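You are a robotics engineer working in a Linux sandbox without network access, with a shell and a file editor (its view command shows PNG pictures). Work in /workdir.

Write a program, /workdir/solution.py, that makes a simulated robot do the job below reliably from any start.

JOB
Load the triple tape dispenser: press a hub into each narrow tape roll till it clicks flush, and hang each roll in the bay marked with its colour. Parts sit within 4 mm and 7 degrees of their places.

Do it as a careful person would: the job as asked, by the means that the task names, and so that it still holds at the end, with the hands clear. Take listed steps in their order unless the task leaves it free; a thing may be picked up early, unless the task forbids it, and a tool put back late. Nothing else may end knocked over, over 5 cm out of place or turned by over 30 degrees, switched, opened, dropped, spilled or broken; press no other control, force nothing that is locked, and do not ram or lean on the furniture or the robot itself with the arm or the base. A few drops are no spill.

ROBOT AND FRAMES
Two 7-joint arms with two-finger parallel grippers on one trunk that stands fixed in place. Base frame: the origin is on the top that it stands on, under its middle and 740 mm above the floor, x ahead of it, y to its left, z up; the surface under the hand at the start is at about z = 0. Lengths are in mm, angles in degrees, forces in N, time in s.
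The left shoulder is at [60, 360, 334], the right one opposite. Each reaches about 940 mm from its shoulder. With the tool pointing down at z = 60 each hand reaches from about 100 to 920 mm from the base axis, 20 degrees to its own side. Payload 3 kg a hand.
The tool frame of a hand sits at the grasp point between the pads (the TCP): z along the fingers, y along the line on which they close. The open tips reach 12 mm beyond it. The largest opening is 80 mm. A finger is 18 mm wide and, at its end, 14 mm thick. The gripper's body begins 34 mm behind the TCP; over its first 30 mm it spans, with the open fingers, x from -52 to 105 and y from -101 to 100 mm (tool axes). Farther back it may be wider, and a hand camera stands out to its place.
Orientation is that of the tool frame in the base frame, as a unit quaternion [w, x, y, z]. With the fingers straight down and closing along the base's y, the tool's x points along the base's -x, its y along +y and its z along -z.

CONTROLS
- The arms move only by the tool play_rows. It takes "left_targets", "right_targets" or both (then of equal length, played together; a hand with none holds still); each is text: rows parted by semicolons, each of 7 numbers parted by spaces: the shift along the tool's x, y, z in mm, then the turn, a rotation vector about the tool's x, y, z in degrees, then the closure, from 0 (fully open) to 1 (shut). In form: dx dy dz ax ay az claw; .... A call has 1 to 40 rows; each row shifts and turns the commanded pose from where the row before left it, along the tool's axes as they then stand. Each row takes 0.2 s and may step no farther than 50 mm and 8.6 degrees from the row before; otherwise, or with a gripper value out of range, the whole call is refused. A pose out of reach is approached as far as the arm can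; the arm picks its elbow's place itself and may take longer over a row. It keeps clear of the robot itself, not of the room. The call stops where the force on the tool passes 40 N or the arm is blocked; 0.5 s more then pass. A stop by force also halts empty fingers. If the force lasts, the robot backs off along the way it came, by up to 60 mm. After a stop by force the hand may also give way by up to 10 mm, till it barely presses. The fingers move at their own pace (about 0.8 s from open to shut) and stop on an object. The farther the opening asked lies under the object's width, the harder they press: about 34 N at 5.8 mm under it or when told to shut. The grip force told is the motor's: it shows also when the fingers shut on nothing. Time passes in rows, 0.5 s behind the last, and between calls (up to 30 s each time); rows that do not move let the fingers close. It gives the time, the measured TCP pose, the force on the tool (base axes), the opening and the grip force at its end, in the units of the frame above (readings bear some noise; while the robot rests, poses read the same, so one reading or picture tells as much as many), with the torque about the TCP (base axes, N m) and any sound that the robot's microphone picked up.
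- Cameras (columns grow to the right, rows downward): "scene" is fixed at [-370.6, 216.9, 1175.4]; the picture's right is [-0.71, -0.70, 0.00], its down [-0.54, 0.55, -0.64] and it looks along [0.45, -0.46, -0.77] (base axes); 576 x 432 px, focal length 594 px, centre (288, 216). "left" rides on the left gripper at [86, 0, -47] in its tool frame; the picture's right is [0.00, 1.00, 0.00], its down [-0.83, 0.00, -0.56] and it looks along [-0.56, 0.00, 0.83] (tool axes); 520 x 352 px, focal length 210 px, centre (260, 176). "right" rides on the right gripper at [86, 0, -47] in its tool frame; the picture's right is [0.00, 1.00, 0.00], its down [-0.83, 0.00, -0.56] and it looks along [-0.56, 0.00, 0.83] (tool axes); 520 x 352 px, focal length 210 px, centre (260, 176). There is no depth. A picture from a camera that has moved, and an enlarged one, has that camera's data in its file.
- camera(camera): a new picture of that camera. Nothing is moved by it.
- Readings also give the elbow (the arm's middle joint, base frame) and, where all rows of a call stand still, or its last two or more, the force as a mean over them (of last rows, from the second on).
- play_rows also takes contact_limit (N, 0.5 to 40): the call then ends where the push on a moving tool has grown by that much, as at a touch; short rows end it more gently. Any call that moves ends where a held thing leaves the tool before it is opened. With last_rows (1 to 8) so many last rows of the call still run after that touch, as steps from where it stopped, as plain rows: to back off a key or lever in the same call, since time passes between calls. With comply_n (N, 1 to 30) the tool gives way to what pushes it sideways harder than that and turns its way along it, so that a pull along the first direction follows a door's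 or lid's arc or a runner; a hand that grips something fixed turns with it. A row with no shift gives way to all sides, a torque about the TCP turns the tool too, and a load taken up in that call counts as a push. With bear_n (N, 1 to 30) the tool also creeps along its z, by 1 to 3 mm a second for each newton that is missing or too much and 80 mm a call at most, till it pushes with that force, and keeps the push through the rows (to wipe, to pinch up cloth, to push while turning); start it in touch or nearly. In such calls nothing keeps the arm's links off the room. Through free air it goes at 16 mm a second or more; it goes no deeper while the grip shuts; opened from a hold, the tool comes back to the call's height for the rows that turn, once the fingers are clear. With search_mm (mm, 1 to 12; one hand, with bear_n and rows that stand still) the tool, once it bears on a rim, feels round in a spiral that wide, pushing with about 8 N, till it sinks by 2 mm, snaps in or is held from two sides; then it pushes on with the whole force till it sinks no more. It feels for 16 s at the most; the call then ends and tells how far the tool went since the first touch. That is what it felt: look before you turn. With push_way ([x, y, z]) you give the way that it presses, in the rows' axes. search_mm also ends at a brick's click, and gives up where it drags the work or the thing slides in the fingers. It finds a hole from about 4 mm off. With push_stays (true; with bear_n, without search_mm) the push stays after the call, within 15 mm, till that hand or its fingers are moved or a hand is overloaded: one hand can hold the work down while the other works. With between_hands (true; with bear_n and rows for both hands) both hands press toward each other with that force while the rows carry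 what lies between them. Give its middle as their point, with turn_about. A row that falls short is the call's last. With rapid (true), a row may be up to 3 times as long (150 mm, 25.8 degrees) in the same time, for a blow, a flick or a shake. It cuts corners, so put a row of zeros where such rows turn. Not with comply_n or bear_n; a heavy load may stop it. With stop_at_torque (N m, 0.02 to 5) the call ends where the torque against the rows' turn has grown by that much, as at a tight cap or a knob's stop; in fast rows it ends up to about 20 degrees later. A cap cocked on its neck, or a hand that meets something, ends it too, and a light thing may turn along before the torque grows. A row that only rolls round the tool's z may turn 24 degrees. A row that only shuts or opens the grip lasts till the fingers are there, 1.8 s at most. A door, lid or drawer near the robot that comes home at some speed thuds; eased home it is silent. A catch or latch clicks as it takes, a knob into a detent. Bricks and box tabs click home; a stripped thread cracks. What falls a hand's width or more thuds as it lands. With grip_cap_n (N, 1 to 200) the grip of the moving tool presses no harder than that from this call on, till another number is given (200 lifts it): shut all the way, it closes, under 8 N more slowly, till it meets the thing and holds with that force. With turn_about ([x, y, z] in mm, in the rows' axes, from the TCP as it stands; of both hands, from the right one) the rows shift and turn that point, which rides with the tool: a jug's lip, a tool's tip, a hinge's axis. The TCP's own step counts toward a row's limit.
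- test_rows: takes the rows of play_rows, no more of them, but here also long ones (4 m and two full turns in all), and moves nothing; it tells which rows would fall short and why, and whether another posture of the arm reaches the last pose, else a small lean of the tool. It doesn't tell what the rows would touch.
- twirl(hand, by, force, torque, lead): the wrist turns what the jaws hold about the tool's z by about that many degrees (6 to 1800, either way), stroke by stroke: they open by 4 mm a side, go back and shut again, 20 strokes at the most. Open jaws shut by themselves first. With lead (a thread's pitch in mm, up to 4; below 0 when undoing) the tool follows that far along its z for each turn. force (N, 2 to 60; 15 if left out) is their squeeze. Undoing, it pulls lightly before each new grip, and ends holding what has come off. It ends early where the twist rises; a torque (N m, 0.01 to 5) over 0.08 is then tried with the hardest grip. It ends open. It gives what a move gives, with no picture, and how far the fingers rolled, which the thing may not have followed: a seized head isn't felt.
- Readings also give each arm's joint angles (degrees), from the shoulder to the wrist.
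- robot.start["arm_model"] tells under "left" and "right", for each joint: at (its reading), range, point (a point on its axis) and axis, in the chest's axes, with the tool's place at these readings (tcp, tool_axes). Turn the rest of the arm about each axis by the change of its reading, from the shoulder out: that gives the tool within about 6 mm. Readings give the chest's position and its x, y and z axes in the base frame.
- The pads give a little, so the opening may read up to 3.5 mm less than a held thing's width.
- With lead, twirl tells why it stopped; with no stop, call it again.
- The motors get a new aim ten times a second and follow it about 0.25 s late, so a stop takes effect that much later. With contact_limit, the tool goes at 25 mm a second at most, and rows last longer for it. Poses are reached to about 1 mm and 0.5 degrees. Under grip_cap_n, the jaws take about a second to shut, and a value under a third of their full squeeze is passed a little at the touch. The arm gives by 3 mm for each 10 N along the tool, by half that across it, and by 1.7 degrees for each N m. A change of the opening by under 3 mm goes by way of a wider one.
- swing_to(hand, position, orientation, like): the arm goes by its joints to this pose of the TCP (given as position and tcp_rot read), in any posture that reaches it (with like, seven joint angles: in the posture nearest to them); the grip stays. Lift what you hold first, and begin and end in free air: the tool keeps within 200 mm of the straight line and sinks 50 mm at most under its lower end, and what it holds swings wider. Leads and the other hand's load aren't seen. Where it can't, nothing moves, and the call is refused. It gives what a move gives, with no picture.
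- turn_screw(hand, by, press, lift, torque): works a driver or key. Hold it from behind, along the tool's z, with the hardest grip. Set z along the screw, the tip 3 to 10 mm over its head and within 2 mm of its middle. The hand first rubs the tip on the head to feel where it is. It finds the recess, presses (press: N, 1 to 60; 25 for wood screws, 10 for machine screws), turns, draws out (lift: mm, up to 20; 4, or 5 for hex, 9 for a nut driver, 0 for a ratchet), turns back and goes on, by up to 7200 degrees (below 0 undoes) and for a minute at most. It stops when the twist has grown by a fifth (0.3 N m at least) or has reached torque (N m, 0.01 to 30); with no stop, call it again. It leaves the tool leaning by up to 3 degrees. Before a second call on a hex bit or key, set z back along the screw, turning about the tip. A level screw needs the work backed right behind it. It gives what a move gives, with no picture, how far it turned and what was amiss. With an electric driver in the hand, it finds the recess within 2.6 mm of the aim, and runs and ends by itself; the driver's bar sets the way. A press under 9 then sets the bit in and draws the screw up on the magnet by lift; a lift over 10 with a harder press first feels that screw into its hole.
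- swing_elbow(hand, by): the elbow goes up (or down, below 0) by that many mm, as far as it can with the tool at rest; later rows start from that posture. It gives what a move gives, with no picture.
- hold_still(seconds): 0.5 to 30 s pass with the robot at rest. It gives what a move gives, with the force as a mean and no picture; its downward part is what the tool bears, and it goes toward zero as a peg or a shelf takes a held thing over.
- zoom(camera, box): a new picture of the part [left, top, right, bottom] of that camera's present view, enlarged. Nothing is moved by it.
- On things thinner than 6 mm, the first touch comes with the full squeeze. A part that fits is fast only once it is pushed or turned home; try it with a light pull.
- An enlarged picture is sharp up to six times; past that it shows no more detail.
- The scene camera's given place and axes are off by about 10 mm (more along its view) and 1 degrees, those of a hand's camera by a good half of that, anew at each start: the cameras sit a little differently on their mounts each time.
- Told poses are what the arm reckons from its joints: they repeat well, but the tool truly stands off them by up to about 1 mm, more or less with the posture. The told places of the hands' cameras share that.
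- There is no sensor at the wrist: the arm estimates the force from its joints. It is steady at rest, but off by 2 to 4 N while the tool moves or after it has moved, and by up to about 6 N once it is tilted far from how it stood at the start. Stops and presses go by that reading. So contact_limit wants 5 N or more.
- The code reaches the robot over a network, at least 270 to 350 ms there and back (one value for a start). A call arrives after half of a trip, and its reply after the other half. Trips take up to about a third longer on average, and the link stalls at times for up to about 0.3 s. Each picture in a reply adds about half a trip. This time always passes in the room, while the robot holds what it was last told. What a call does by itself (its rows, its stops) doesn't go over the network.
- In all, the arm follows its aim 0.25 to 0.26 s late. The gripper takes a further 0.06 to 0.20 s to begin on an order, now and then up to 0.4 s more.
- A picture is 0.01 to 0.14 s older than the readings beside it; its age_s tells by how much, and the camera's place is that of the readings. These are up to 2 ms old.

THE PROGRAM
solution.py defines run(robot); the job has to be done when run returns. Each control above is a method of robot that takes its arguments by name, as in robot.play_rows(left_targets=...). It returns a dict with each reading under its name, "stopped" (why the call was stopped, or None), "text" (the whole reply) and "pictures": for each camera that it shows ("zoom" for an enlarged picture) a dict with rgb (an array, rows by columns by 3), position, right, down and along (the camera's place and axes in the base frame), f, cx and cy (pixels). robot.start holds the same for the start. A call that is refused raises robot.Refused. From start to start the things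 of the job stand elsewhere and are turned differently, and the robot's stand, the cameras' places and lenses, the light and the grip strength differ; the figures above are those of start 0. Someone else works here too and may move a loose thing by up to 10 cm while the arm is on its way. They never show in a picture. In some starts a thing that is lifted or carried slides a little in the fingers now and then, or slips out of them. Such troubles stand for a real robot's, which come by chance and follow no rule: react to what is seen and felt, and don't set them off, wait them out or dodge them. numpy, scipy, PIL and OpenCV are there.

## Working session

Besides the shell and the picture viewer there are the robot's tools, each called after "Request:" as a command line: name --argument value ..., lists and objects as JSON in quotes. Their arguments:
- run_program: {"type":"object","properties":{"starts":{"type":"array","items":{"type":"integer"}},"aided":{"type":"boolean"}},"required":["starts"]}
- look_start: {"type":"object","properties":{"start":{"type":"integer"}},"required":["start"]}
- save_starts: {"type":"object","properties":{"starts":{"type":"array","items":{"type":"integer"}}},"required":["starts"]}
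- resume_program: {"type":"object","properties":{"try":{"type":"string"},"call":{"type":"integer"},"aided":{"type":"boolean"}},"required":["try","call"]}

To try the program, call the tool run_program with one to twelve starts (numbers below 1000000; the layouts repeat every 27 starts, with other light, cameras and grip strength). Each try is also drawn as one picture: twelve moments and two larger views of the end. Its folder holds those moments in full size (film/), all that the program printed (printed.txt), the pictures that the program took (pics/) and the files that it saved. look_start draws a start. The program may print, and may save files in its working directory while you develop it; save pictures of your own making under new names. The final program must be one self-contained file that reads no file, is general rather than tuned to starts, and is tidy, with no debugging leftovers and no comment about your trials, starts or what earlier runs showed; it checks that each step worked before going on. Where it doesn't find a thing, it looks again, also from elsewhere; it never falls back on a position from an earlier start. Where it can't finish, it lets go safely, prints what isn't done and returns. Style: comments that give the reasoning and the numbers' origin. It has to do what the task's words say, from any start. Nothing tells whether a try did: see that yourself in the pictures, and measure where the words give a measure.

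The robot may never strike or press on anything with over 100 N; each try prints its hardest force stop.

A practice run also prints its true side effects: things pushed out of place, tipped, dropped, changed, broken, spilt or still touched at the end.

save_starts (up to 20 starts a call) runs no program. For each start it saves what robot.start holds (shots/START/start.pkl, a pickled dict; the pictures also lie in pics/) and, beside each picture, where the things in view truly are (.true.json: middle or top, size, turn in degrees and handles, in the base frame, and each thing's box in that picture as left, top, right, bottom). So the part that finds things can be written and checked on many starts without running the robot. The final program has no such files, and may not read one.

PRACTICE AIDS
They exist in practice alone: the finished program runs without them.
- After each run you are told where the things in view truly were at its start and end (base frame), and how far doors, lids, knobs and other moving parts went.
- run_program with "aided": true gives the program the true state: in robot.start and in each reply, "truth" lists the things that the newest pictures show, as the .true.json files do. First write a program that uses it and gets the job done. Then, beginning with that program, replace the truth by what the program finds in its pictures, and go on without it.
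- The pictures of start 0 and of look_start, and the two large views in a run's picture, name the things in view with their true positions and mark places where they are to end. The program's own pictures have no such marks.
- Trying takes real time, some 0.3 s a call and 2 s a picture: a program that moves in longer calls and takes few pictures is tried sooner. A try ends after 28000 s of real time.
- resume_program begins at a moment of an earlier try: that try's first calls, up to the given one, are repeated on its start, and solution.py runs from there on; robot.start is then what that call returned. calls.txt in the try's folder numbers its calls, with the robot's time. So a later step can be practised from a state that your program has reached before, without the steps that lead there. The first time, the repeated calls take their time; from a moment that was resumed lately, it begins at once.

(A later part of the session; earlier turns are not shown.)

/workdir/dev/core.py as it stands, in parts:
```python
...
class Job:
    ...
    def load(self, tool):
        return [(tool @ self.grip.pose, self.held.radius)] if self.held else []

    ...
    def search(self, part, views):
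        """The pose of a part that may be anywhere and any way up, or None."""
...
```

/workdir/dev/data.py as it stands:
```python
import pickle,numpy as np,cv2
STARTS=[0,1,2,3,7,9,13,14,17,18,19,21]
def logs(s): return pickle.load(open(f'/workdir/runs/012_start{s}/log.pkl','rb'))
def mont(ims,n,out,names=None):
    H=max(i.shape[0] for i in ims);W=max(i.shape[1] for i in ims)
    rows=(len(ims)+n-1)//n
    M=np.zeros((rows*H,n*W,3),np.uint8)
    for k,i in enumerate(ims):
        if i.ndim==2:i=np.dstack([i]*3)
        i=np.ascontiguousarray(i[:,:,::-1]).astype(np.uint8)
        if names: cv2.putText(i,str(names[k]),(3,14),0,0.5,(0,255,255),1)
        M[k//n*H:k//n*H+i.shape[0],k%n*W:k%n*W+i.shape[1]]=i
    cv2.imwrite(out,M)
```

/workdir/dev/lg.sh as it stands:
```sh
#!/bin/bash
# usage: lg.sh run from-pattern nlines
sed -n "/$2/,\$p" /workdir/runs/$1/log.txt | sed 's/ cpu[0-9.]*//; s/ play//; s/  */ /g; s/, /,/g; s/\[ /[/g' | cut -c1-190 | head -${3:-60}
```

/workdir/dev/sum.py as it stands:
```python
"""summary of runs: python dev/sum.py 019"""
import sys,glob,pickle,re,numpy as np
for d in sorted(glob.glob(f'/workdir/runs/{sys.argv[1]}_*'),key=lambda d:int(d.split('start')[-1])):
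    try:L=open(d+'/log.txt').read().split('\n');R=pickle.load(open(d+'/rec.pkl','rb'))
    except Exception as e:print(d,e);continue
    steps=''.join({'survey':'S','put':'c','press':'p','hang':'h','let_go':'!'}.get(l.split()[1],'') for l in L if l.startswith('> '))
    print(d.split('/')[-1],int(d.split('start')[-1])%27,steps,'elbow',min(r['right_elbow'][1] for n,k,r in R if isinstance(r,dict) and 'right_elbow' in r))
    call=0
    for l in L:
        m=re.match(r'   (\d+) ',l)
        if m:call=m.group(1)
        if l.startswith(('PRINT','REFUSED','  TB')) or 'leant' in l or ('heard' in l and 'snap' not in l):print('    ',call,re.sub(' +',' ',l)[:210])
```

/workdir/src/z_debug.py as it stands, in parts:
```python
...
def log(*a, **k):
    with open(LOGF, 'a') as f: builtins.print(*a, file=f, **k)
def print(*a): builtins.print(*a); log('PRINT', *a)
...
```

Request:
run_program --starts '[135,137,138,141,143,146,148,150,152,154,157,161]' --aided true

```text
start 135: the program ran to its end; ended at 1189 s after 450 calls; force stops 0; side effects: none; picture: runs/029_start135/film.png
truly, at the start (base frame, mm): triple tape dispenser middle [322.0, -369.0, 46.0], turned -93.0 degrees; narrow red tape roll middle [341.0, -743.0, 24.0], turned -157.0 degrees; narrow green tape roll middle [108.0, -695.0, 21.0], turned 140.0 degrees; narrow yellow tape roll middle [132.0, -533.0, 20.0], turned 171.0 degrees; tape hub middle [454.0, -171.0, 21.0], turned -79.0 degrees; tape hub middle [129.0, -137.0, 21.0], turned 93.0 degrees; tape hub middle [253.0, -214.0, 24.0], turned 90.0 degrees; tape loading leaflet middle [614.0, -370.0, 133.0], turned -90.0 degrees; tape roll board middle [264.0, -643.0, 6.0], turned -104.0 degrees; steel roller middle [300.0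, 13.0, 23.0], turned 90.0 degrees; hub board middle [300.0, -160.0, 6.0], turned -90.0 degrees; steel roller middle [300.0, 75.0, 23.0], turned 90.0 degrees; roller board middle [300.0, 75.0, 7.0], turned -90.0 degrees
truly, at the end (base frame, mm): triple tape dispenser middle [322.0, -369.0, 46.0], turned -93.0 degrees; narrow red tape roll middle [359.0, -319.0, 71.0], turned 177.0 degrees; narrow green tape roll middle [357.0, -346.0, 122.0], turned -42.0 degrees; narrow yellow tape roll middle [220.0, -559.0, 24.0], turned 176.0 degrees; tape hub middle [357.0, -346.0, 122.0], turned -95.0 degrees; tape hub middle [220.0, -559.0, 24.0], turned -173.0 degrees; tape roll board middle [264.0, -643.0, 6.0], turned -104.0 degrees; tape loading leaflet middle [614.0, -370.0, 133.0], turned -90.0 degrees
Setback: the green roll has moved
Setback: the green roll has moved
Setback: the right hand did not get there (stopped in row 5 (right hand): the held thing left the tool; the commanded pose is now the measured one)
Setback: practice drop
Setback: practice drop
Setback: the green roll has slipped out of the hand
Setback: not found: the red roll
Setback: not found: the red roll
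Setback: not found: the red roll
Setback: not found: the red roll
Setback: not found: the red roll
Setback: not found: the red roll
Setback: not found: the red roll
Setback: not found: the red roll
Not done: no roll hangs in these bays: red, green, yellow

start 137: the program ran to its end; ended at 549 s after 242 calls; force stops 0; side effects: none; picture: runs/029_start137/film.png
truly, at the start (base frame, mm): triple tape dispenser middle [268.0, 19.0, 46.0], turned -87.0 degrees; narrow red tape roll middle [465.0, -282.0, 24.0], turned 6.0 degrees; narrow green tape roll middle [330.0, -408.0, 20.0], turned -56.0 degrees; narrow yellow tape roll middle [288.0, -182.0, 24.0], turned -162.0 degrees; tape hub middle [257.0, 318.0, 24.0], turned 78.0 degrees; tape hub middle [337.0, 245.0, 24.0], turned 78.0 degrees; tape hub middle [234.0, 212.0, 24.0], turned 78.0 degrees; tape loading leaflet middle [614.0, 30.0, 133.0], turned -90.0 degrees; tape roll board middle [358.0, -243.0, 6.0], turned -82.0 degrees; steel roller middle [300.0, 413.0, 23.0], turned 90.0 degrees; steel roller middle [300.0, 475.0, 23.0], turned 90.0 degrees
truly, at the end (base frame, mm): triple tape dispenser middle [268.0, 19.0, 46.0], turned -87.0 degrees; narrow red tape roll middle [300.0, 71.0, 70.0], turned -177.0 degrees; narrow green tape roll middle [304.0, 22.0, 70.0], turned 4.0 degrees; narrow yellow tape roll middle [307.0, -27.0, 70.0], turned 5.0 degrees; tape hub middle [300.0, 71.0, 70.0], turned -177.0 degrees; tape hub middle [304.0, 22.0, 70.0], turned -176.0 degrees; tape hub middle [307.0, -27.0, 70.0], turned -175.0 degrees; tape loading leaflet middle [614.0, 30.0, 133.0], turned -90.0 degrees; hub board middle [291.0, 255.0, 6.0], turned -102.0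 degrees; steel roller middle [300.0, 413.0, 23.0], turned 90.0 degrees
Setback: practice drop
Setback: practice drop

start 138: the program ran to its end; ended at 487 s after 222 calls; force stops 0; side effects: none; picture: runs/029_start138/film.png
truly, at the start (base frame, mm): triple tape dispenser middle [197.0, 30.0, 46.0], turned 96.0 degrees; narrow red tape roll middle [357.0, -179.0, 24.0], turned -110.0 degrees; narrow green tape roll middle [289.0, -386.0, 22.0], turned -101.0 degrees; narrow yellow tape roll middle [144.0, -208.0, 20.0], turned 151.0 degrees; tape hub middle [151.0, 250.0, 21.0], turned 176.0 degrees; tape hub middle [351.0, 267.0, 24.0], turned 87.0 degrees; tape hub middle [255.0, 217.0, 24.0], turned 87.0 degrees; tape loading leaflet middle [563.0, 107.0, 133.0], turned -90.0 degrees; steel roller middle [300.0, 413.0, 23.0], turned 90.0 degrees; hub board middle [304.0, 269.0, 6.0], turned -93.0 degrees; steel roller middle [300.0, 475.0, 23.0], turned 90.0 degrees
truly, at the end (base frame, mm): triple tape dispenser middle [197.0, 30.0, 46.0], turned 96.0 degrees; narrow red tape roll middle [167.0, -23.0, 70.0], turned -174.0 degrees; narrow green tape roll middle [162.0, 27.0, 70.0], turned -173.0 degrees; narrow yellow tape roll middle [157.0, 76.0, 70.0], turned -175.0 degrees; tape hub middle [162.0, 27.0, 70.0], turned -173.0 degrees; tape hub middle [167.0, -23.0, 70.0], turned 6.0 degrees; tape hub middle [157.0, 76.0, 70.0], turned 5.0 degrees; tape loading leaflet middle [563.0, 107.0, 133.0], turned -90.0 degrees; hub board middle [304.0, 269.0, 6.0], turned -93.0 degrees; steel roller middle [300.0, 413.0, 23.0], turned 90.0 degrees

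start 141: the program ran to its end; ended at 666 s after 293 calls; force stops 0; side effects: none; picture: runs/029_start141/film.png
truly, at the start (base frame, mm): triple tape dispenser middle [309.0, 30.0, 46.0], turned -81.0 degrees; narrow red tape roll middle [408.0, -264.0, 24.0], turned -69.0 degrees; narrow yellow tape roll middle [205.0, -224.0, 24.0], turned -143.0 degrees; tape hub middle [251.0, 328.0, 24.0], turned 86.0 degrees; tape hub middle [341.0, 267.0, 24.0], turned 86.0 degrees; tape hub middle [243.0, 220.0, 24.0], turned 86.0 degrees; tape loading leaflet middle [591.0, 57.0, 133.0], turned -85.0 degrees; steel roller middle [300.0, 413.0, 23.0], turned 90.0 degrees; steel roller middle [300.0, 475.0, 23.0], turned 90.0 degrees; hub board middle [294.0, 271.0, 6.0], turned -94.0 degrees; roller board middle [300.0, 475.0, 7.0], turned -90.0 degrees; rubber roller middle [300.0, 537.0, 23.0], turned 90.0 degrees; thumb nut middle [450.0, 645.0, 8.0], turned 90.0 degrees; tape roll board middle [291.0, -259.0, 6.0], turned -63.0 degrees
truly, at the end (base frame, mm): triple tape dispenser middle [309.0, 30.0, 46.0], turned -81.0 degrees; narrow red tape roll middle [336.0, 86.0, 70.0], turned 9.0 degrees; narrow green tape roll middle [344.0, 36.0, 70.0], turned -171.0 degrees; narrow yellow tape roll middle [351.0, -13.0, 70.0], turned -170.0 degrees; tape hub middle [344.0, 36.0, 70.0], turned 9.0 degrees; tape hub middle [336.0, 86.0, 70.0], turned -171.0 degrees; tape hub middle [351.0, -13.0, 70.0], turned 10.0 degrees; tape loading leaflet middle [591.0, 57.0, 133.0], turned -85.0 degrees; hub board middle [294.0, 271.0, 6.0], turned -94.0 degrees; steel roller middle [300.0, 413.0, 23.0], turned 90.0 degrees
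Setback: practice drop
Setback: practice drop
Setback: a hub has moved
Setback: practice drop

start 143: the program ran to its end; ended at 666 s after 317 calls; force stops 4, the hardest at 43 N; side effects: none; picture: runs/029_start143/film.png
truly, at the start (base frame, mm): triple tape dispenser middle [333.0, 42.0, 46.0], turned 90.0 degrees; narrow red tape roll middle [415.0, -176.0, 24.0], turned 44.0 degrees; narrow green tape roll middle [239.0, -316.0, 21.0], turned -3.0 degrees; narrow yellow tape roll middle [237.0, -140.0, 22.0], turned 143.0 degrees; tape hub middle [276.0, 306.0, 24.0], turned 94.0 degrees; tape hub middle [374.0, 259.0, 24.0], turned 94.0 degrees; tape hub middle [284.0, 198.0, 24.0], turned 94.0 degrees; tape loading leaflet middle [613.0, -68.0, 133.0], turned -89.0 degrees; steel roller middle [300.0, 413.0, 23.0], turned 90.0 degrees; hub board middle [327.0, 256.0, 6.0], turned -86.0 degrees; steel roller middle [300.0, 475.0, 23.0], turned 90.0 degrees; roller board middle [300.0, 475.0, 7.0], turned -90.0 degrees; rubber roller middle [300.0, 537.0, 23.0], turned 90.0 degrees; tape roll board middle [372.0, -213.0, 6.0], turned -90.0 degrees; thumb nut middle [450.0, 645.0, 8.0], turned 90.0 degrees
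truly, at the end (base frame, mm): triple tape dispenser middle [395.0, -238.0, 46.0], turned 76.0 degrees; narrow red tape roll middle [350.0, -277.0, 70.0], turned -14.0 degrees; narrow green tape roll middle [361.0, -229.0, 70.0], turned -14.0 degrees; narrow yellow tape roll middle [349.0, -365.0, 47.0], turned 27.0 degrees; tape hub middle [377.0, -358.0, 33.0], turned 155.0 degrees; tape hub middle [350.0, -277.0, 70.0], turned -14.0 degrees; tape hub middle [361.0, -229.0, 70.0], turned 166.0 degrees; tape roll board middle [366.0, -445.0, 6.0], turned -104.0 degrees
Setback: the green roll has moved
Setback: the green roll has moved
Setback: the hub has come loose in the yellow roll
Setback: the yellow roll has slipped out of the hand
Setback: the yellow roll is no longer where it was
Setback: the right hand did not get there (stopped in row 9 (right hand): the force on the tool passed its limit at 40 N (the readings are from after the stop); the commanded pose is now the measured one)
Setback: the fingers missed the yellow roll
Setback: the right hand did not get there (stopped in row 9 (right hand): the force on the tool passed its limit at 43 N (the readings are from after the stop); the commanded pose is now the measured one)
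Setback: the right hand did not get there (stopped in row 9 (right hand): the force on the tool passed its limit at 40 N (the readings are from after the stop); the commanded pose is now the measured one)
Setback: the fingers missed the yellow roll
Setback: the right hand did not get there (stopped in row 9 (right hand): the force on the tool passed its limit at 40 N (the readings are from after the stop); the commanded pose is now the measured one)
Not done: no roll hangs in these bays: yellow

start 146: the program ran to its end; ended at 1720 s after 594 calls; force stops 1, the hardest at 40 N; side effects: none; picture: runs/029_start146/film.png
truly, at the start (base frame, mm): triple tape dispenser middle [308.0, -314.0, 46.0], turned -89.0 degrees; narrow red tape roll middle [397.0, -668.0, 24.0], turned -17.0 degrees; narrow green tape roll middle [174.0, -741.0, 20.0], turned 135.0 degrees; narrow yellow tape roll middle [140.0, -549.0, 19.0], turned -38.0 degrees; tape hub middle [267.0, -35.0, 24.0], turned 95.0 degrees; tape hub middle [365.0, -82.0, 24.0], turned 95.0 degrees; tape hub middle [276.0, -143.0, 24.0], turned 95.0 degrees; tape loading leaflet middle [557.0, -261.0, 133.0], turned -94.0 degrees; hub board middle [318.0, -85.0, 6.0], turned -85.0 degrees; tape roll board middle [299.0, -603.0, 6.0], turned -89.0 degrees; steel roller middle [250.0, 63.0, 23.0], turned 90.0 degrees
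truly, at the end (base frame, mm): triple tape dispenser middle [308.0, -314.0, 46.0], turned -89.0 degrees; narrow red tape roll middle [343.0, -265.0, 70.0], turned -179.0 degrees; narrow green tape roll middle [238.0, -676.0, 24.0], turned -150.0 degrees; narrow yellow tape roll middle [360.0, -603.0, 24.0], turned 105.0 degrees; tape hub middle [429.0, -252.0, 38.0], turned 82.0 degrees; tape hub middle [433.0, -378.0, 45.0], turned 117.0 degrees; tape hub middle [343.0, -265.0, 70.0], turned -179.0 degrees; hub board middle [318.0, -85.0, 6.0], turned -85.0 degrees; steel roller middle [250.0, 63.0, 23.0], turned 90.0 degrees; steel roller middle [250.0, 125.0, 23.0], turned 90.0 degrees; roller board middle [250.0, 125.0, 7.0], turned -90.0 degrees; rubber roller middle [250.0, 187.0, 23.0], turned 90.0 degrees; tape loading leaflet middle [558.0, -261.0, 133.0], turned -94.0 degrees
Setback: practice drop
Setback: practice drop
Setback: the hand cannot get at the parts that are left
Setback: the hand cannot get at the parts that are left
Setback: the hand cannot get at the parts that are left
Setback: the hand cannot get at the parts that are left
Setback: the right hand did not get there (stopped in row 5 (right hand): the held thing left the tool; the commanded pose is now the measured one)
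Setback: the hand cannot get at the parts that are left
Setback: the hand cannot get at the parts that are left
Setback: the hand cannot get at the parts that are left
Setback: the hand cannot get at the parts that are left
Setback: the hand cannot get at the parts that are left
Setback: the hand cannot get at the parts that are left
Setback: the hand cannot get at the parts that are left
Setback: the hand cannot get at the parts that are left
Setback: the hand cannot get at the parts that are left
Not done: no roll hangs in these bays: green, yellow

start 148: the program ran to its end; ended at 752 s after 347 calls; force stops 0; side effects: none; picture: runs/029_start148/film.png
truly, at the start (base frame, mm): triple tape dispenser middle [288.0, -188.0, 46.0], turned -91.0 degrees; narrow red tape roll middle [425.0, -544.0, 24.0], turned 94.0 degrees; narrow green tape roll middle [246.0, -587.0, 22.0], turned 80.0 degrees; narrow yellow tape roll middle [240.0, -428.0, 24.0], turned -89.0 degrees; tape hub middle [265.0, 82.0, 24.0], turned 93.0 degrees; tape hub middle [96.0, -170.0, 21.0], turned 97.0 degrees; tape hub middle [270.0, -25.0, 24.0], turned 93.0 degrees; tape loading leaflet middle [599.0, -174.0, 133.0], turned -93.0 degrees; tape roll board middle [325.0, -456.0, 6.0], turned -98.0 degrees; hub board middle [314.0, 31.0, 6.0], turned -87.0 degrees
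truly, at the end (base frame, mm): triple tape dispenser middle [288.0, -188.0, 46.0], turned -91.0 degrees; narrow red tape roll middle [324.0, -138.0, 70.0], turned 180.0 degrees; narrow green tape roll middle [322.0, -188.0, 70.0], turned 179.0 degrees; narrow yellow tape roll middle [322.0, -237.0, 70.0], turned -1.0 degrees; tape hub middle [324.0, -138.0, 70.0], turned 180.0 degrees; tape hub middle [322.0, -237.0, 70.0], turned 179.0 degrees; tape hub middle [322.0, -188.0, 70.0], turned -1.0 degrees; hub board middle [314.0, 31.0, 6.0], turned -87.0 degrees; steel roller middle [300.0, 213.0, 23.0], turned 90.0 degrees; steel roller middle [300.0, 275.0, 23.0], turned 90.0 degrees; roller board middle [300.0, 275.0, 7.0], turned -90.0 degrees; rubber roller middle [300.0, 337.0, 23.0], turned 90.0 degrees; tape loading leaflet middle [599.0, -174.0, 133.0], turned -93.0 degrees
Setback: practice drop
Setback: practice drop
Setback: practice drop
Setback: the right hand did not get there (stopped in row 1 (right hand): the held thing left the tool; the commanded pose is now the measured one)
Setback: the right hand did not get there (stopped in row 1 (right hand): the held thing left the tool; the commanded pose is now the measured one)

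start 150: the program ran to its end; ended at 714 s after 308 calls; force stops 0; side effects: none; picture: runs/029_start150/film.png
truly, at the start (base frame, mm): triple tape dispenser middle [359.0, -373.0, 46.0], turned -99.0 degrees; narrow red tape roll middle [355.0, -672.0, 24.0], turned 6.0 degrees; narrow green tape roll middle [145.0, -720.0, 23.0], turned -91.0 degrees; narrow yellow tape roll middle [205.0, -560.0, 24.0], turned -39.0 degrees; tape hub middle [213.0, -99.0, 24.0], turned 91.0 degrees; tape hub middle [308.0, -152.0, 24.0], turned 91.0 degrees; tape hub middle [214.0, -207.0, 24.0], turned 91.0 degrees; tape roll board middle [270.0, -645.0, 6.0], turned -107.0 degrees; tape loading leaflet middle [587.0, -372.0, 133.0], turned -90.0 degrees
truly, at the end (base frame, mm): triple tape dispenser middle [359.0, -373.0, 46.0], turned -99.0 degrees; narrow red tape roll middle [402.0, -329.0, 70.0], turned -9.0 degrees; narrow green tape roll middle [394.0, -378.0, 70.0], turned -9.0 degrees; narrow yellow tape roll middle [385.0, -427.0, 70.0], turned -8.0 degrees; tape hub middle [402.0, -329.0, 70.0], turned 171.0 degrees; tape hub middle [394.0, -378.0, 70.0], turned -9.0 degrees; tape hub middle [385.0, -427.0, 70.0], turned -8.0 degrees; tape loading leaflet middle [587.0, -372.0, 133.0], turned -90.0 degrees; hub board middle [261.0, -153.0, 6.0], turned -89.0 degrees; steel roller middle [300.0, 13.0, 23.0], turned 90.0 degrees
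Setback: practice drop
Setback: a hub is no longer where it was
Setback: practice drop
Setback: practice drop
Setback: the red roll has slipped out of the hand

start 152: the program ran to its end; ended at 620 s after 275 calls; force stops 0; side effects: none; picture: runs/029_start152/film.png
truly, at the start (base frame, mm): triple tape dispenser middle [333.0, -275.0, 46.0], turned -88.0 degrees; narrow red tape roll middle [366.0, -448.0, 24.0], turned 92.0 degrees; narrow green tape roll middle [224.0, -695.0, 19.0], turned -49.0 degrees; narrow yellow tape roll middle [136.0, -540.0, 19.0], turned -166.0 degrees; tape hub middle [341.0, 6.0, 24.0], turned 75.0 degrees; tape hub middle [419.0, -70.0, 24.0], turned 75.0 degrees; tape hub middle [71.0, -174.0, 21.0], turned 60.0 degrees; tape loading leaflet middle [612.0, -234.0, 133.0], turned -89.0 degrees; hub board middle [373.0, -58.0, 6.0], turned -105.0 degrees; tape roll board middle [290.0, -527.0, 6.0], turned -87.0 degrees; steel roller middle [300.0, 113.0, 23.0], turned 90.0 degrees
truly, at the end (base frame, mm): triple tape dispenser middle [333.0, -275.0, 46.0], turned -88.0 degrees; narrow red tape roll middle [258.0, -626.0, 66.0], turned -134.0 degrees; narrow green tape roll middle [367.0, -274.0, 70.0], turned 2.0 degrees; narrow yellow tape roll middle [224.0, -462.0, 24.0], turned -127.0 degrees; tape hub middle [258.0, -626.0, 66.0], turned -134.0 degrees; tape hub middle [331.0, -424.0, 33.0], turned -138.0 degrees; tape hub middle [367.0, -274.0, 70.0], turned -178.0 degrees; tape roll board middle [290.0, -527.0, 6.0], turned -87.0 degrees; tape loading leaflet middle [612.0, -234.0, 133.0], turned -89.0 degrees; hub board middle [373.0, -58.0, 6.0], turned -105.0 degrees
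Setback: practice drop
Setback: a hub has moved
Setback: the right hand did not get there (None)
Setback: a hub has moved
Setback: a hub has moved
Setback: practice drop
Setback: a hub is no longer where it was
Setback: there is no room for the hand with the yellow roll
Setback: there is no room for the hand with a hub
Setback: there is no room for the hand with a hub
Setback: there is no room for the hand with a hub
Setback: there is no room for the hand with a hub
Setback: there is no room for the hand with a hub
Setback: there is no room for the hand with a hub
Setback: there is no room for the hand with a hub
Not done: no roll hangs in these bays: red, yellow

start 154: the program ran to its end; ended at 431 s after 203 calls; force stops 0; side effects: none; picture: runs/029_start154/film.png
truly, at the start (base frame, mm): triple tape dispenser middle [346.0, 78.0, 46.0], turned 89.0 degrees; narrow red tape roll middle [431.0, -202.0, 24.0], turned -5.0 degrees; narrow green tape roll middle [184.0, -243.0, 21.0], turned 43.0 degrees; narrow yellow tape roll middle [271.0, -87.0, 24.0], turned -171.0 degrees; tape hub middle [288.0, 332.0, 24.0], turned 95.0 degrees; tape hub middle [387.0, 287.0, 24.0], turned 95.0 degrees; tape hub middle [298.0, 225.0, 24.0], turned 95.0 degrees; tape loading leaflet middle [610.0, 94.0, 133.0], turned -94.0 degrees; tape roll board middle [331.0, -158.0, 6.0], turned -91.0 degrees; steel roller middle [300.0, 463.0, 23.0], turned 90.0 degrees; hub board middle [340.0, 283.0, 6.0], turned -85.0 degrees; steel roller middle [300.0, 525.0, 23.0], turned 90.0 degrees; roller board middle [300.0, 525.0, 7.0], turned -90.0 degrees
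truly, at the end (base frame, mm): triple tape dispenser middle [346.0, 78.0, 46.0], turned 89.0 degrees; narrow red tape roll middle [310.0, 27.0, 70.0], turned -1.0 degrees; narrow green tape roll middle [310.0, 78.0, 70.0], turned -1.0 degrees; narrow yellow tape roll middle [311.0, 128.0, 70.0], turned -1.0 degrees; tape hub middle [311.0, 128.0, 70.0], turned 179.0 degrees; tape hub middle [310.0, 27.0, 70.0], turned 179.0 degrees; tape hub middle [310.0, 78.0, 70.0], turned 179.0 degrees; hub board middle [340.0, 283.0, 6.0], turned -85.0 degrees; tape loading leaflet middle [610.0, 94.0, 133.0], turned -94.0 degrees; tape roll board middle [331.0, -158.0, 6.0], turned -91.0 degrees; steel roller middle [300.0, 463.0, 23.0], turned 90.0 degrees

start 157: the program ran to its end; ended at 738 s after 334 calls; force stops 0; side effects: none; picture: runs/029_start157/film.png
truly, at the start (base frame, mm): triple tape dispenser middle [291.0, -370.0, 46.0], turned -95.0 degrees; narrow red tape roll middle [299.0, -633.0, 24.0], turned 99.0 degrees; narrow green tape roll middle [258.0, -794.0, 21.0], turned -113.0 degrees; tape hub middle [227.0, -97.0, 24.0], turned 95.0 degrees; tape hub middle [459.0, -188.0, 21.0], turned -174.0 degrees; tape hub middle [237.0, -205.0, 24.0], turned 95.0 degrees; steel roller middle [300.0, 13.0, 23.0], turned 90.0 degrees; steel roller middle [300.0, 75.0, 23.0], turned 90.0 degrees; tape loading leaflet middle [614.0, -370.0, 133.0], turned -90.0 degrees; roller board middle [300.0, 75.0, 7.0], turned -90.0 degrees; thumb nut middle [450.0, 245.0, 8.0], turned 90.0 degrees; rubber roller middle [300.0, 137.0, 23.0], turned 90.0 degrees; hub board middle [279.0, -146.0, 6.0], turned -85.0 degrees; tape roll board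 middle [238.0, -643.0, 6.0], turned -81.0 degrees; thumb nut middle [450.0, 320.0, 8.0], turned 90.0 degrees; roller track leaflet middle [614.0, 380.0, 133.0], turned -90.0 degrees
truly, at the end (base frame, mm): triple tape dispenser middle [291.0, -370.0, 46.0], turned -95.0 degrees; narrow red tape roll middle [330.0, -324.0, 70.0], turned -5.0 degrees; narrow green tape roll middle [327.0, -373.0, 70.0], turned -5.0 degrees; narrow yellow tape roll middle [321.0, -424.0, 70.0], turned 175.0 degrees; tape hub middle [330.0, -324.0, 70.0], turned -5.0 degrees; tape hub middle [327.0, -373.0, 70.0], turned -5.0 degrees; tape hub middle [321.0, -424.0, 70.0], turned -5.0 degrees; hub board middle [279.0, -146.0, 6.0], turned -85.0 degrees; tape loading leaflet middle [635.0, -371.0, 133.0], turned -87.0 degrees; steel roller middle [300.0, 13.0, 23.0], turned 90.0 degrees
Setback: practice drop
Setback: the right hand did not get there (stopped in row 7 (right hand): the held thing left the tool; the commanded pose is now the measured one)
Setback: the right hand did not get there (stopped in row 7 (right hand): the held thing left the tool; the commanded pose is now the measured one)
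Setback: practice drop
Setback: practice drop

start 161: the program ran to its end; ended at 793 s after 357 calls; force stops 0; side effects: none; picture: runs/029_start161/film.png
truly, at the start (base frame, mm): triple tape dispenser middle [323.0, 33.0, 46.0], turned -90.0 degrees; narrow red tape roll middle [348.0, -341.0, 24.0], turned -13.0 degrees; narrow green tape roll middle [219.0, -303.0, 24.0], turned -4.0 degrees; narrow yellow tape roll middle [251.0, -147.0, 24.0], turned 173.0 degrees; tape hub middle [339.0, 297.0, 24.0], turned 88.0 degrees; tape hub middle [430.0, 239.0, 24.0], turned 88.0 degrees; tape hub middle [334.0, 189.0, 24.0], turned 88.0 degrees; tape loading leaflet middle [604.0, 41.0, 133.0], turned -88.0 degrees; hub board middle [383.0, 241.0, 6.0], turned -92.0 degrees; steel roller middle [300.0, 413.0, 23.0], turned 90.0 degrees; steel roller middle [300.0, 475.0, 23.0], turned 90.0 degrees; tape roll board middle [329.0, -252.0, 6.0], turned -99.0 degrees; roller board middle [300.0, 475.0, 7.0], turned -90.0 degrees; rubber roller middle [300.0, 537.0, 23.0], turned 90.0 degrees
truly, at the end (base frame, mm): triple tape dispenser middle [302.0, -18.0, 46.0], turned -88.0 degrees; narrow red tape roll middle [336.0, 33.0, 70.0], turned 2.0 degrees; narrow green tape roll middle [337.0, -15.0, 70.0], turned -178.0 degrees; narrow yellow tape roll middle [340.0, -66.0, 70.0], turned -178.0 degrees; tape hub middle [336.0, 33.0, 70.0], turned -178.0 degrees; tape hub middle [340.0, -66.0, 70.0], turned 2.0 degrees; tape hub middle [337.0, -15.0, 70.0], turned 2.0 degrees; tape loading leaflet middle [604.0, 41.0, 133.0], turned -88.0 degrees; hub board middle [383.0, 241.0, 6.0], turned -92.0 degrees; tape roll board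 middle [329.0, -252.0, 6.0], turned -99.0 degrees
Setback: the right hand did not get there (stopped in row 1 (right hand): the held thing left the tool; the commanded pose is now the measured one)
Setback: practice drop
Setback: practice drop
Setback: practice drop
Setback: the right hand did not get there (stopped in row 1 (right hand): the held thing left the tool; the commanded pose is now the measured one)
Setback: the right hand did not get there (stopped in row 1 (right hand): the held thing left the tool; the commanded pose is now the measured one)
```

```bash
cd /workdir; python dev/sum.py 029 | grep -A14 start143 | cut -c1-150; python - <<'E'
import pickle
R=pickle.load(open('/workdir/runs/029_start143/rec.pkl','rb'));last={}
for i,(n,k,r) in enumerate(R):
    if isinstance(r,dict) and n=='camera':
        for t in r['truth']:
            if t['name'] in('triple tape dispenser','tape roll board') and last.get(t['name'])!=t['centre']:last[t['name']]=t['centre'];print(i,t['name'],t['centre'],t['yaw'])
E
```

```text
029_start143 8 Scc!!cpppchchch!Sc!S!S!S!S!S!S!S! elbow -409.0
     55 PRINT Setback: the green roll has moved
     61 PRINT Setback: the green roll has moved
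     221  221 feel play r t470.4 cpu0.1 [297.6, 91.9, 121.3] F [0, -2, -2] op 23.8 q [44, 15, 18, 135, -9, 31, 70] ['heard: pop', "stopped in row 24 (
     224 PRINT Setback: the hub has come loose in the yellow roll
     243  243 go play r t513.4 cpu0.1 [378.8, -397.6, 154.7] F [3, 1, -3] op 19.2 q [4, -19, -13, 170, -10, 29, 0] ['heard: pop']
     244 PRINT Setback: the yellow roll has slipped out of the hand
     261 PRINT Setback: the yellow roll is no longer where it was
     268 PRINT Setback: the right hand did not get there (stopped in row 9 (right hand): the force on the tool passed its limit at 40 N (the readings 
     284 PRINT Setback: the fingers missed the yellow roll
     291 PRINT Setback: the right hand did not get there (stopped in row 9 (right hand): the force on the tool passed its limit at 43 N (the readings 
     295 PRINT Setback: the right hand did not get there (stopped in row 9 (right hand): the force on the tool passed its limit at 40 N (the readings 
     309 PRINT Setback: the fingers missed the yellow roll
     316 PRINT Setback: the right hand did not get there (stopped in row 9 (right hand): the force on the tool passed its limit at 40 N (the readings 
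     317 PRINT Not done: no roll hangs in these bays: yellow
6 triple tape dispenser [333.0, 42.0, 46.0] 90.0
6 tape roll board [372.0, -213.0, 6.0] -90.0
244 triple tape dispenser [395.0, -238.0, 46.0] 76.0
244 tape roll board [366.0, -445.0, 6.0] -104.0
```

View /workdir/runs/029_start143/film.png

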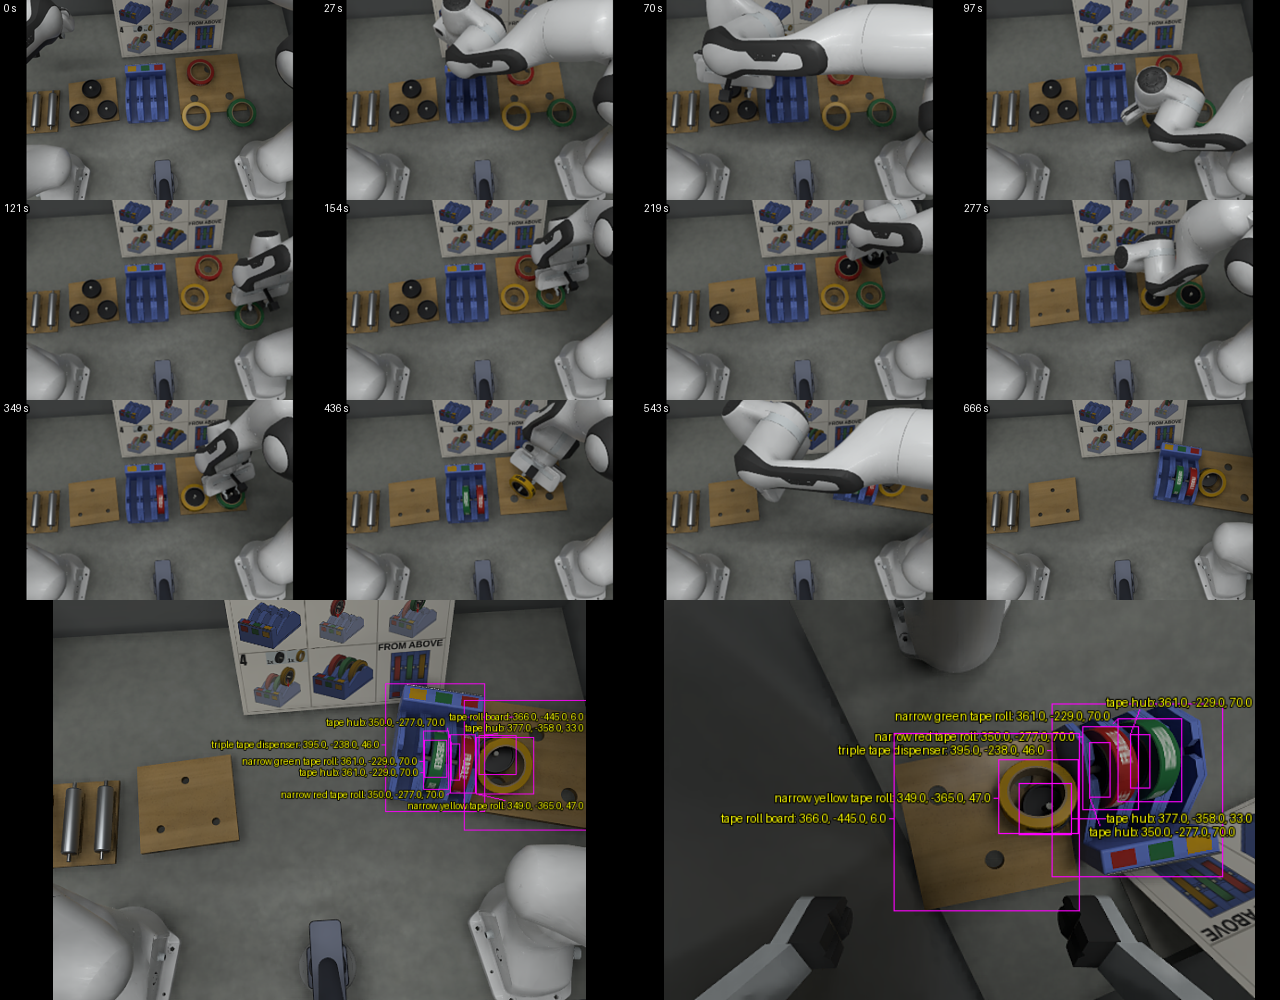

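```bash
cd /workdir && dev/lg.sh 029_start143 '^   207 ' 84 | cut -c1-200; python dev/rp.py 029_start143 $(grep -E "^   2(1[0-9]|2[0-4]|3[0-9]|4[0-4]) camera" runs/029_start143/log.txt | awk '{print $1}' | head -9)
```

```text
 207 jaws r t439.7 [383.5,-216.5,75.7] F [1,0,0] op 49.9 q [23,18,-14,142,46,65,-165] 
 208 go r t443.7 [370.7,-160.4,254.2] F [2,0,1] op 49.9 q [6,-28,27,156,16,50,-24] 
 209 camera
 TRUE narrow yellow tape roll [332.0,-169.0,66.0] 45.0 90
 TRUE tape hub [332.0,-169.0,66.0] -135.0 90
 fit find 1 outline [P[330.9 -167.1 64.7]t87.7,0.90]
 fit find 1 outline [P[331.9 -168.8 66. ]t90.0,0.59]
 210 go r t445.5 [392.0,-146.0,254.1] F [1,0,0] op 49.9 q [5,-23,28,152,14,50,-23] 
 211 travel swin r t447.4 [391.8,-145.8,253.7] F [2,-1,-1] op 49.9 q [33,-20,0,152,0,48,-12] 
 212 go r t449.6 [332.1,-168.9,167.8] F [1,-2,-1] op 49.9 q [33,-19,2,168,1,32,-11] 
 213 camera
 fit grasp 2 outline [P[331.6 -169.2 66.8]t89.8,0.73]
 fit grasp 2 outline [P[331.9 -169.1 66. ]t90.0,0.71]
 fit grasp 1 outline [P[332. -169.1 66.4]t90.0,0.92]
 214 feel r t453.6 [331.8,-169.3,117.1] F [0,0,0] op 49.9 q [33,-8,2,168,1,20,-11] 
 215 jaws r t455.1 [331.8,-169.3,117.2] F [0,0,0] op 23.8 q [33,-8,2,168,1,20,-11] 
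< grasp yellow[331.9 -169.1 66. ]t90.0 = None grip P[-0.5 0.1 51.2]t90.0
 216 go r t456.7 [331.7,-170.0,167.4] F [-1,-1,-2] op 23.8 q [33,-19,2,168,1,31,-11] 
> hang yellow[331.9 -169.1 66. ]t90.0
 217 go r t461.2 [403.6,199.5,271.7] F [1,1,0] op 23.8 q [43,23,17,98,-7,61,63] 
 218 camera
 TRUE narrow yellow tape roll [404.0,199.0,220.0] -1.0 90
 TRUE tape hub [404.0,199.0,220.0] 180.0 90
 219 go r t463.9 [296.7,91.4,231.2] F [0,0,-2] op 23.8 q [42,2,20,133,0,46,62] 
 220 camera
 TRUE narrow yellow tape roll [297.0,92.0,179.0] 0.0 90
 TRUE tape hub [297.0,92.0,179.0] 180.0 90
> check_grip V
 fit check_grip 1 outline [P[296.1 92.8 180.6]t89.4,0.91]
< check_grip = None grip P[-0. 0.4 50.1]t89.6
 221 feel r t470.4 [297.6,91.9,121.3] F [0,-2,-2] op 23.8 q [44,15,18,135,-9,31,70] ['heard: pop',"stopped in row 24 (right hand): the force on the tool changed by as much as was asked; the 
 222 jaws r t471.7 [297.7,91.9,121.4] F [0,-2,0] op 30.7 q [44,15,18,135,-9,31,70] 
 223 go r t473.3 [297.5,91.9,171.0] F [0,-1,-2] op 30.7 q [42,9,20,135,-5,38,66] 
 224 camera
 TRUE narrow yellow tape roll [298.0,92.0,70.0] -1.0 90
 TRUE tape hub [298.0,91.0,70.0] 179.0 90
 fit hanging 1 outline [P[297.8 92.7 70.9]t89.7,0.95]
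PRINT Setback: the hub has come loose in the yellow roll
> let_go
 225 g hold r t475.8 [297.6,92.1,171.0] F [0,0,-2] op 30.7 q [42,9,20,134,-5,38,66] 
 226 jaws r t477.0 [297.6,92.1,170.9] F [0,0,-2] op 38.7 q [42,9,20,134,-5,38,66] 
 227 go r t478.5 [297.3,92.2,221.4] F [1,0,-1] op 38.7 q [42,3,20,133,-1,45,64] 
< let_go = None grip None
> survey [] 30
 228 go r t481.2 [327.3,71.9,320.1] F [-2,1,0] op 38.7 q [39,14,22,101,-4,96,3] 
 229 jaws r t482.6 [327.4,72.0,319.6] F [-2,1,0] op 80.0 q [39,14,21,101,-4,96,3] 
 230 camera
 231 go r t486.6 [359.4,-197.7,320.3] F [-1,1,-2] op 80.0 q [22,-16,6,135,1,90,-2] 
 232 camera
 233 go r t491.2 [358.7,114.0,319.3] F [2,-1,-2] op 80.0 q [31,9,19,111,27,73,62] 
 234 camera
> gather {}
 fit hanging 3 outline [P[297.4 -7.2 71.4]t89.7,0.88]
 fit hanging 3 outline [P[299. 45.1 72. ]t89.6,0.47]
 fit hanging 3 outline [P[298.7 92.4 70.4]t89.9,0.88]
< gather = [] grip None
< survey = None grip None
 BENCH [red[297.4 -7.2 71.4]t89.7,green[299. 45.1 72. ]t89.6,yellow[298.7 92.4 70.4]t89.9] P[332.3 42.2 0. ]t0.0 P[372.1 -212.2 0. ]t0.0 P[519.7 -70. 0. ]t0.0 {'green','red'}
> grasp yellow[298.7 92.4 70.4]t89.9 P[0. 0. 51.3]t90.0
 235 jaws r t497.4 [359.0,113.6,319.4] F [2,-2,-2] op 30.9 q [31,9,19,111,27,73,62] 
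 236 go r t499.4 [298.5,92.9,256.4] F [0,-2,2] op 30.9 q [38,-1,24,132,0,49,63] 
 237 camera
 fit find 1 outline [P[296.3 93.7 74. ]t88.9,1.00]
 238 go r t501.5 [297.4,91.2,175.4] F [0,-1,0] op 30.9 q [38,8,24,136,-4,36,66] 
 239 camera
 fit grasp 2 outline [P[298.3 92.8 70.3]t89.7,0.87]
 fit grasp 2 outline [P[302.7 92.8 66. ]t90.0,0.69]
 fit grasp 1 outline [P[300.6 92.7 68.1]t89.7,0.73]
 240 feel r t505.6 [302.1,92.9,116.8] F [1,0,0] op 30.9 q [40,17,21,135,-11,30,71] 
 241 jaws r t506.8 [302.1,92.8,117.3] F [1,-1,2] op 23.8 q [40,16,21,135,-12,30,71] ['heard: snap']
< grasp yellow[302.7 92.8 66. ]t90.0 = None grip P[-0.6 0.1 51.3]t89.9
 242 go r t508.6 [301.9,92.3,167.6] F [1,-2,-3] op 23.8 q [39,10,23,134,-6,37,67] 
> put P[380. -397.8 54. ]t90.0
 243 go r t513.4 [378.8,-397.6,154.7] F [3,1,-3] op 19.2 q [4,-19,-13,170,-10,29,0] ['heard: pop']
 244 camera
 TRUE triple tape dispenser [395.0,-238.0,46.0] 76.0 0
 TRUE narrow red tape roll [350.0,-277.0,70.0] -14.0 90
 TRUE narrow green tape roll [361.0,-229.0,70.0] -14.0 90
 TRUE narrow yellow tape roll [373.0,-354.0,139.0] 64.0 147
 TRUE tape hub [371.0,-355.0,137.0] 161.0 147
 TRUE tape hub [350.0,-277.0,70.0] -14.0 90
 TRUE tape hub [361.0,-229.0,70.0] 166.0 90
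 TRUE tape roll board [366.0,-445.0,6.0] -104.0 0
> check_grip V
```

View /tmp/a.png

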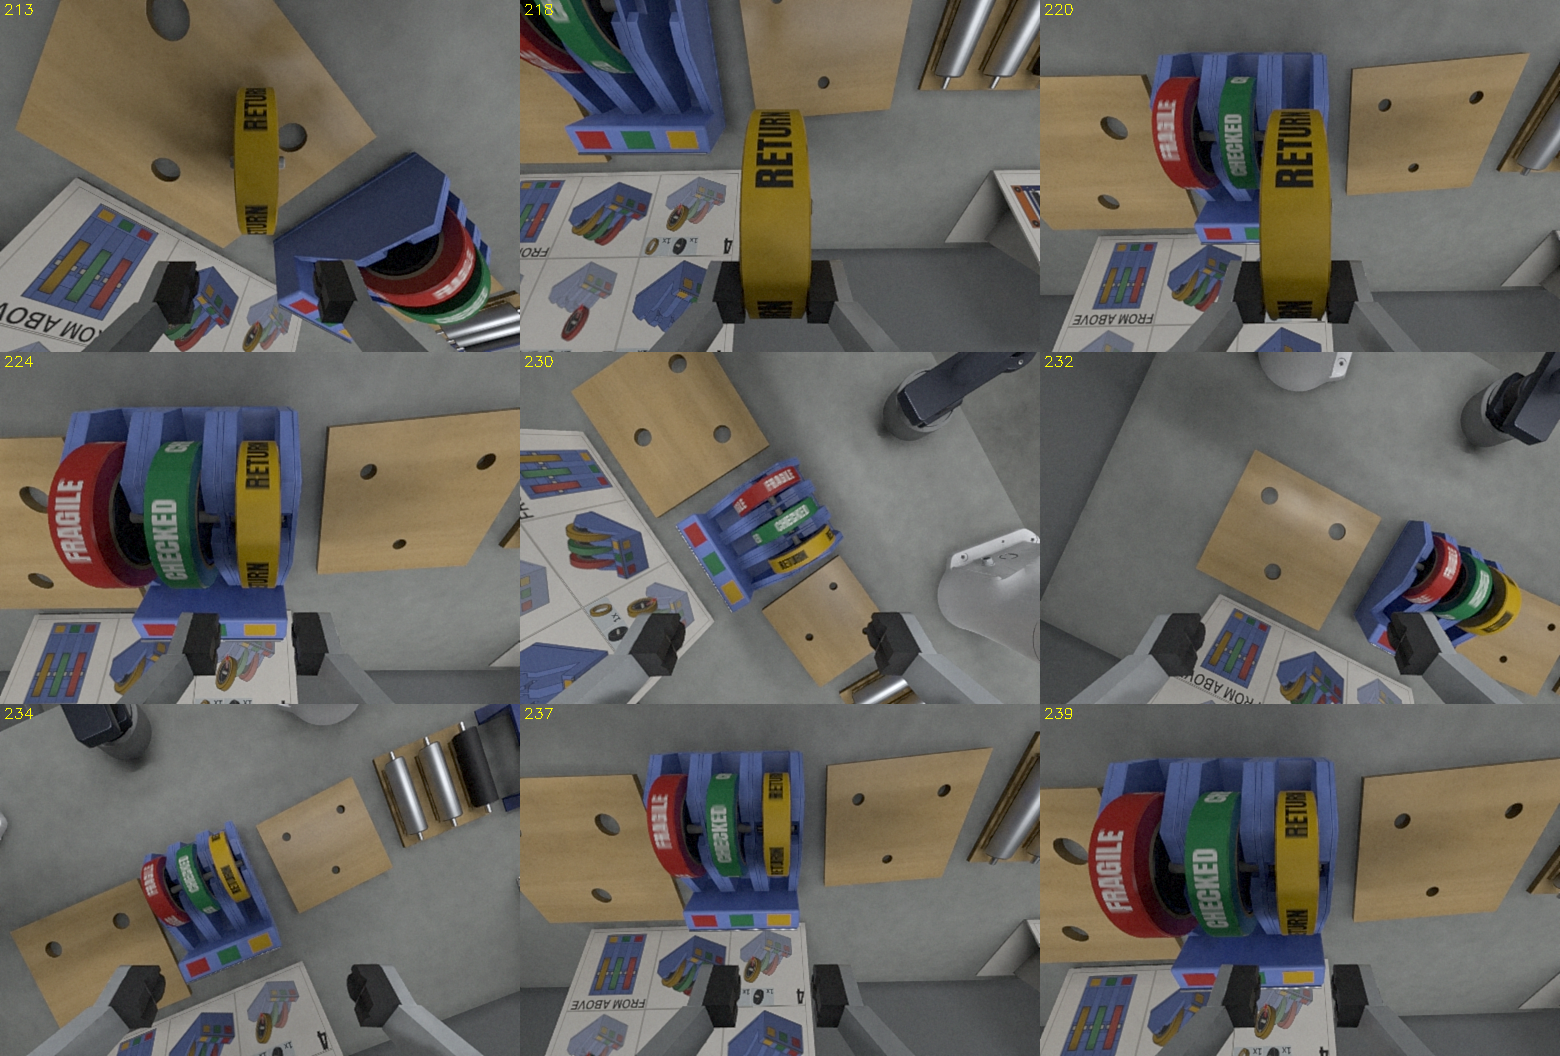

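```bash
cd /workdir && grep -l "heard.*pop" runs/0[12]*/log.txt; grep "heard.*pop" runs/02[1-9]*/log.txt | cut -c1-190; python - <<'E'
import glob,re,numpy as np
o=[]
for f in sorted(glob.glob('/workdir/runs/02[3-9]*/log.txt')):
    h=False
    for l in open(f):
        if l.startswith('> hang'):h=True
        if l.startswith(('< hang','PRINT')):h=False
        if l.startswith('< check_grip'):g=l
        if h and ' feel ' in l:
            z=float(re.search(r'\[(.*?)\]',l).group(1).split(',')[2]);gz=float(re.search(r'P\[(.*?)\]',g).group(1).split()[2]);o.append((z-gz,gz,'stopped' in l))
o=np.array(o);print(len(o),np.percentile(o[:,0],[0,5,25,50,75,95,100]),np.percentile(o[:,1],[0,5,25,50,75,95,100]),o[:,2].mean())
E
python dev/sum.py 029 | grep -A17 'start135\|start152' | cut -c1-150
```

```text
runs/019_start0/log.txt
runs/019_start13/log.txt
runs/020_start0/log.txt
runs/020_start7/log.txt
runs/029_start143/log.txt
runs/029_start143/log.txt:   221 feel play r t470.4 cpu0.1 [297.6, 91.9, 121.3] F [0, -2, -2] op 23.8 q [44, 15, 18, 135, -9, 31, 70] ['heard: pop', "stopped in row 24 (right hand): the forc
runs/029_start143/log.txt:   243 go play r t513.4 cpu0.1 [378.8, -397.6, 154.7] F [3, 1, -3] op 19.2 q [4, -19, -13, 170, -10, 29, 0] ['heard: pop']
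165 [ 64.4  67.7  69.6  70.1  70.8  83.9 148.6] [46.6  49.12 50.5  51.2  52.1  58.46 62.4 ] 0.9454545454545454
029_start135 0 S!!c!Sccp!Sppp!Spchch!S!S!S!S!S!S!S!S! elbow -581.8
     32 PRINT Setback: the green roll has moved
     38 PRINT Setback: the green roll has moved
     61 PRINT Setback: the right hand did not get there (stopped in row 5 (right hand): the held thing left the tool; the commanded pose is now the me
     111  111 travel play r t247.5 cpu0.4 [448.9, -551.5, 199.6] F [0, 2, 0] op 16.0 q [-23, -7, -3, 149, 0, 38, 11] ['heard: thud']
     111 PRINT DROP a hub 50
     111 PRINT Setback: practice drop
     168 PRINT DROP a hub 87
     168 PRINT Setback: practice drop
     254 PRINT Setback: the green roll has slipped out of the hand
     286 PRINT Setback: not found: the red roll
     315 PRINT Setback: not found: the red roll
     344 PRINT Setback: not found: the red roll
     365 PRINT Setback: not found: the red roll
     386 PRINT Setback: not found: the red roll
     407 PRINT Setback: not found: the red roll
     428 PRINT Setback: not found: the red roll
     449 PRINT Setback: not found: the red roll
--
029_start152 17 Scccp!Spp!p!Sp!p!p!Spchcp!Sp!!!!!!!! elbow -540.8
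     79 PRINT DROP a hub 74
     79 PRINT Setback: practice drop
     114 PRINT Setback: a hub has moved
     120 PRINT Setback: the right hand did not get there (None)
     140 PRINT Setback: a hub has moved
     146 PRINT Setback: a hub has moved
     158 PRINT DROP a hub -68
     158 PRINT Setback: practice drop
     241 PRINT Setback: a hub is no longer where it was
     264 PRINT Setback: there is no room for the hand with the yellow roll
     265 PRINT Setback: there is no room for the hand with a hub
     266 PRINT Setback: there is no room for the hand with a hub
     267 PRINT Setback: there is no room for the hand with a hub
     268 PRINT Setback: there is no room for the hand with a hub
     269 PRINT Setback: there is no room for the hand with a hub
     270 PRINT Setback: there is no room for the hand with a hub
     271 PRINT Setback: there is no room for the hand with a hub
```

```bash
cd /workdir && dev/lg.sh 029_start135 '^   249 ' 60 | grep -v "go r\|jaws\|swin" | cut -c1-200; python dev/rp.py 029_start135 $(grep -E "^   2(5[2-9]|6[0-9]|7[0-9]) camera" runs/029_start135/log.txt | awk '{print $1}' | head -6)
```

```text
 252 camera
 TRUE narrow green tape roll [352.0,-336.0,201.0] -3.0 90
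 TRUE tape hub [352.0,-336.0,201.0] 177.0 90
 254 camera
 TRUE narrow red tape roll [359.0,-319.0,71.0] 177.0 93
 TRUE narrow green tape roll [357.0,-346.0,122.0] -42.0 40
 TRUE tape hub [357.0,-346.0,122.0] -95.0 40
 TRUE tape hub [359.0,-319.0,71.0] -1.0 93
> check_grip V
PRINT Setback: the green roll has slipped out of the hand
> let_go
 255 g hold r t551.3 [366.4,-369.8,229.4] F [-1,1,0] op 0.0 q [-12,-29,11,162,6,57,-4] 
< let_go = None grip None
> survey [] 30
 260 camera
 262 camera
 264 camera
> gather {}
< gather = [the red roll] grip None
 268 camera
> gather {}
> search the red roll [V,V,V,V]
< search the red roll = None grip None
< gather = [the red roll] grip None
 272 camera
> gather {}
> search the red roll [V,V,V,V,V]
< search the red roll = None grip None
< gather = [the red roll] grip None
 276 camera
> gather {}
> search the red roll [V,V,V,V,V,V]
< search the red roll = None grip None
< gather = [the red roll] grip None
 280 camera
> gather {}
> search the red roll [V,V,V,V,V,V,V]
< search the red roll = None grip None
```

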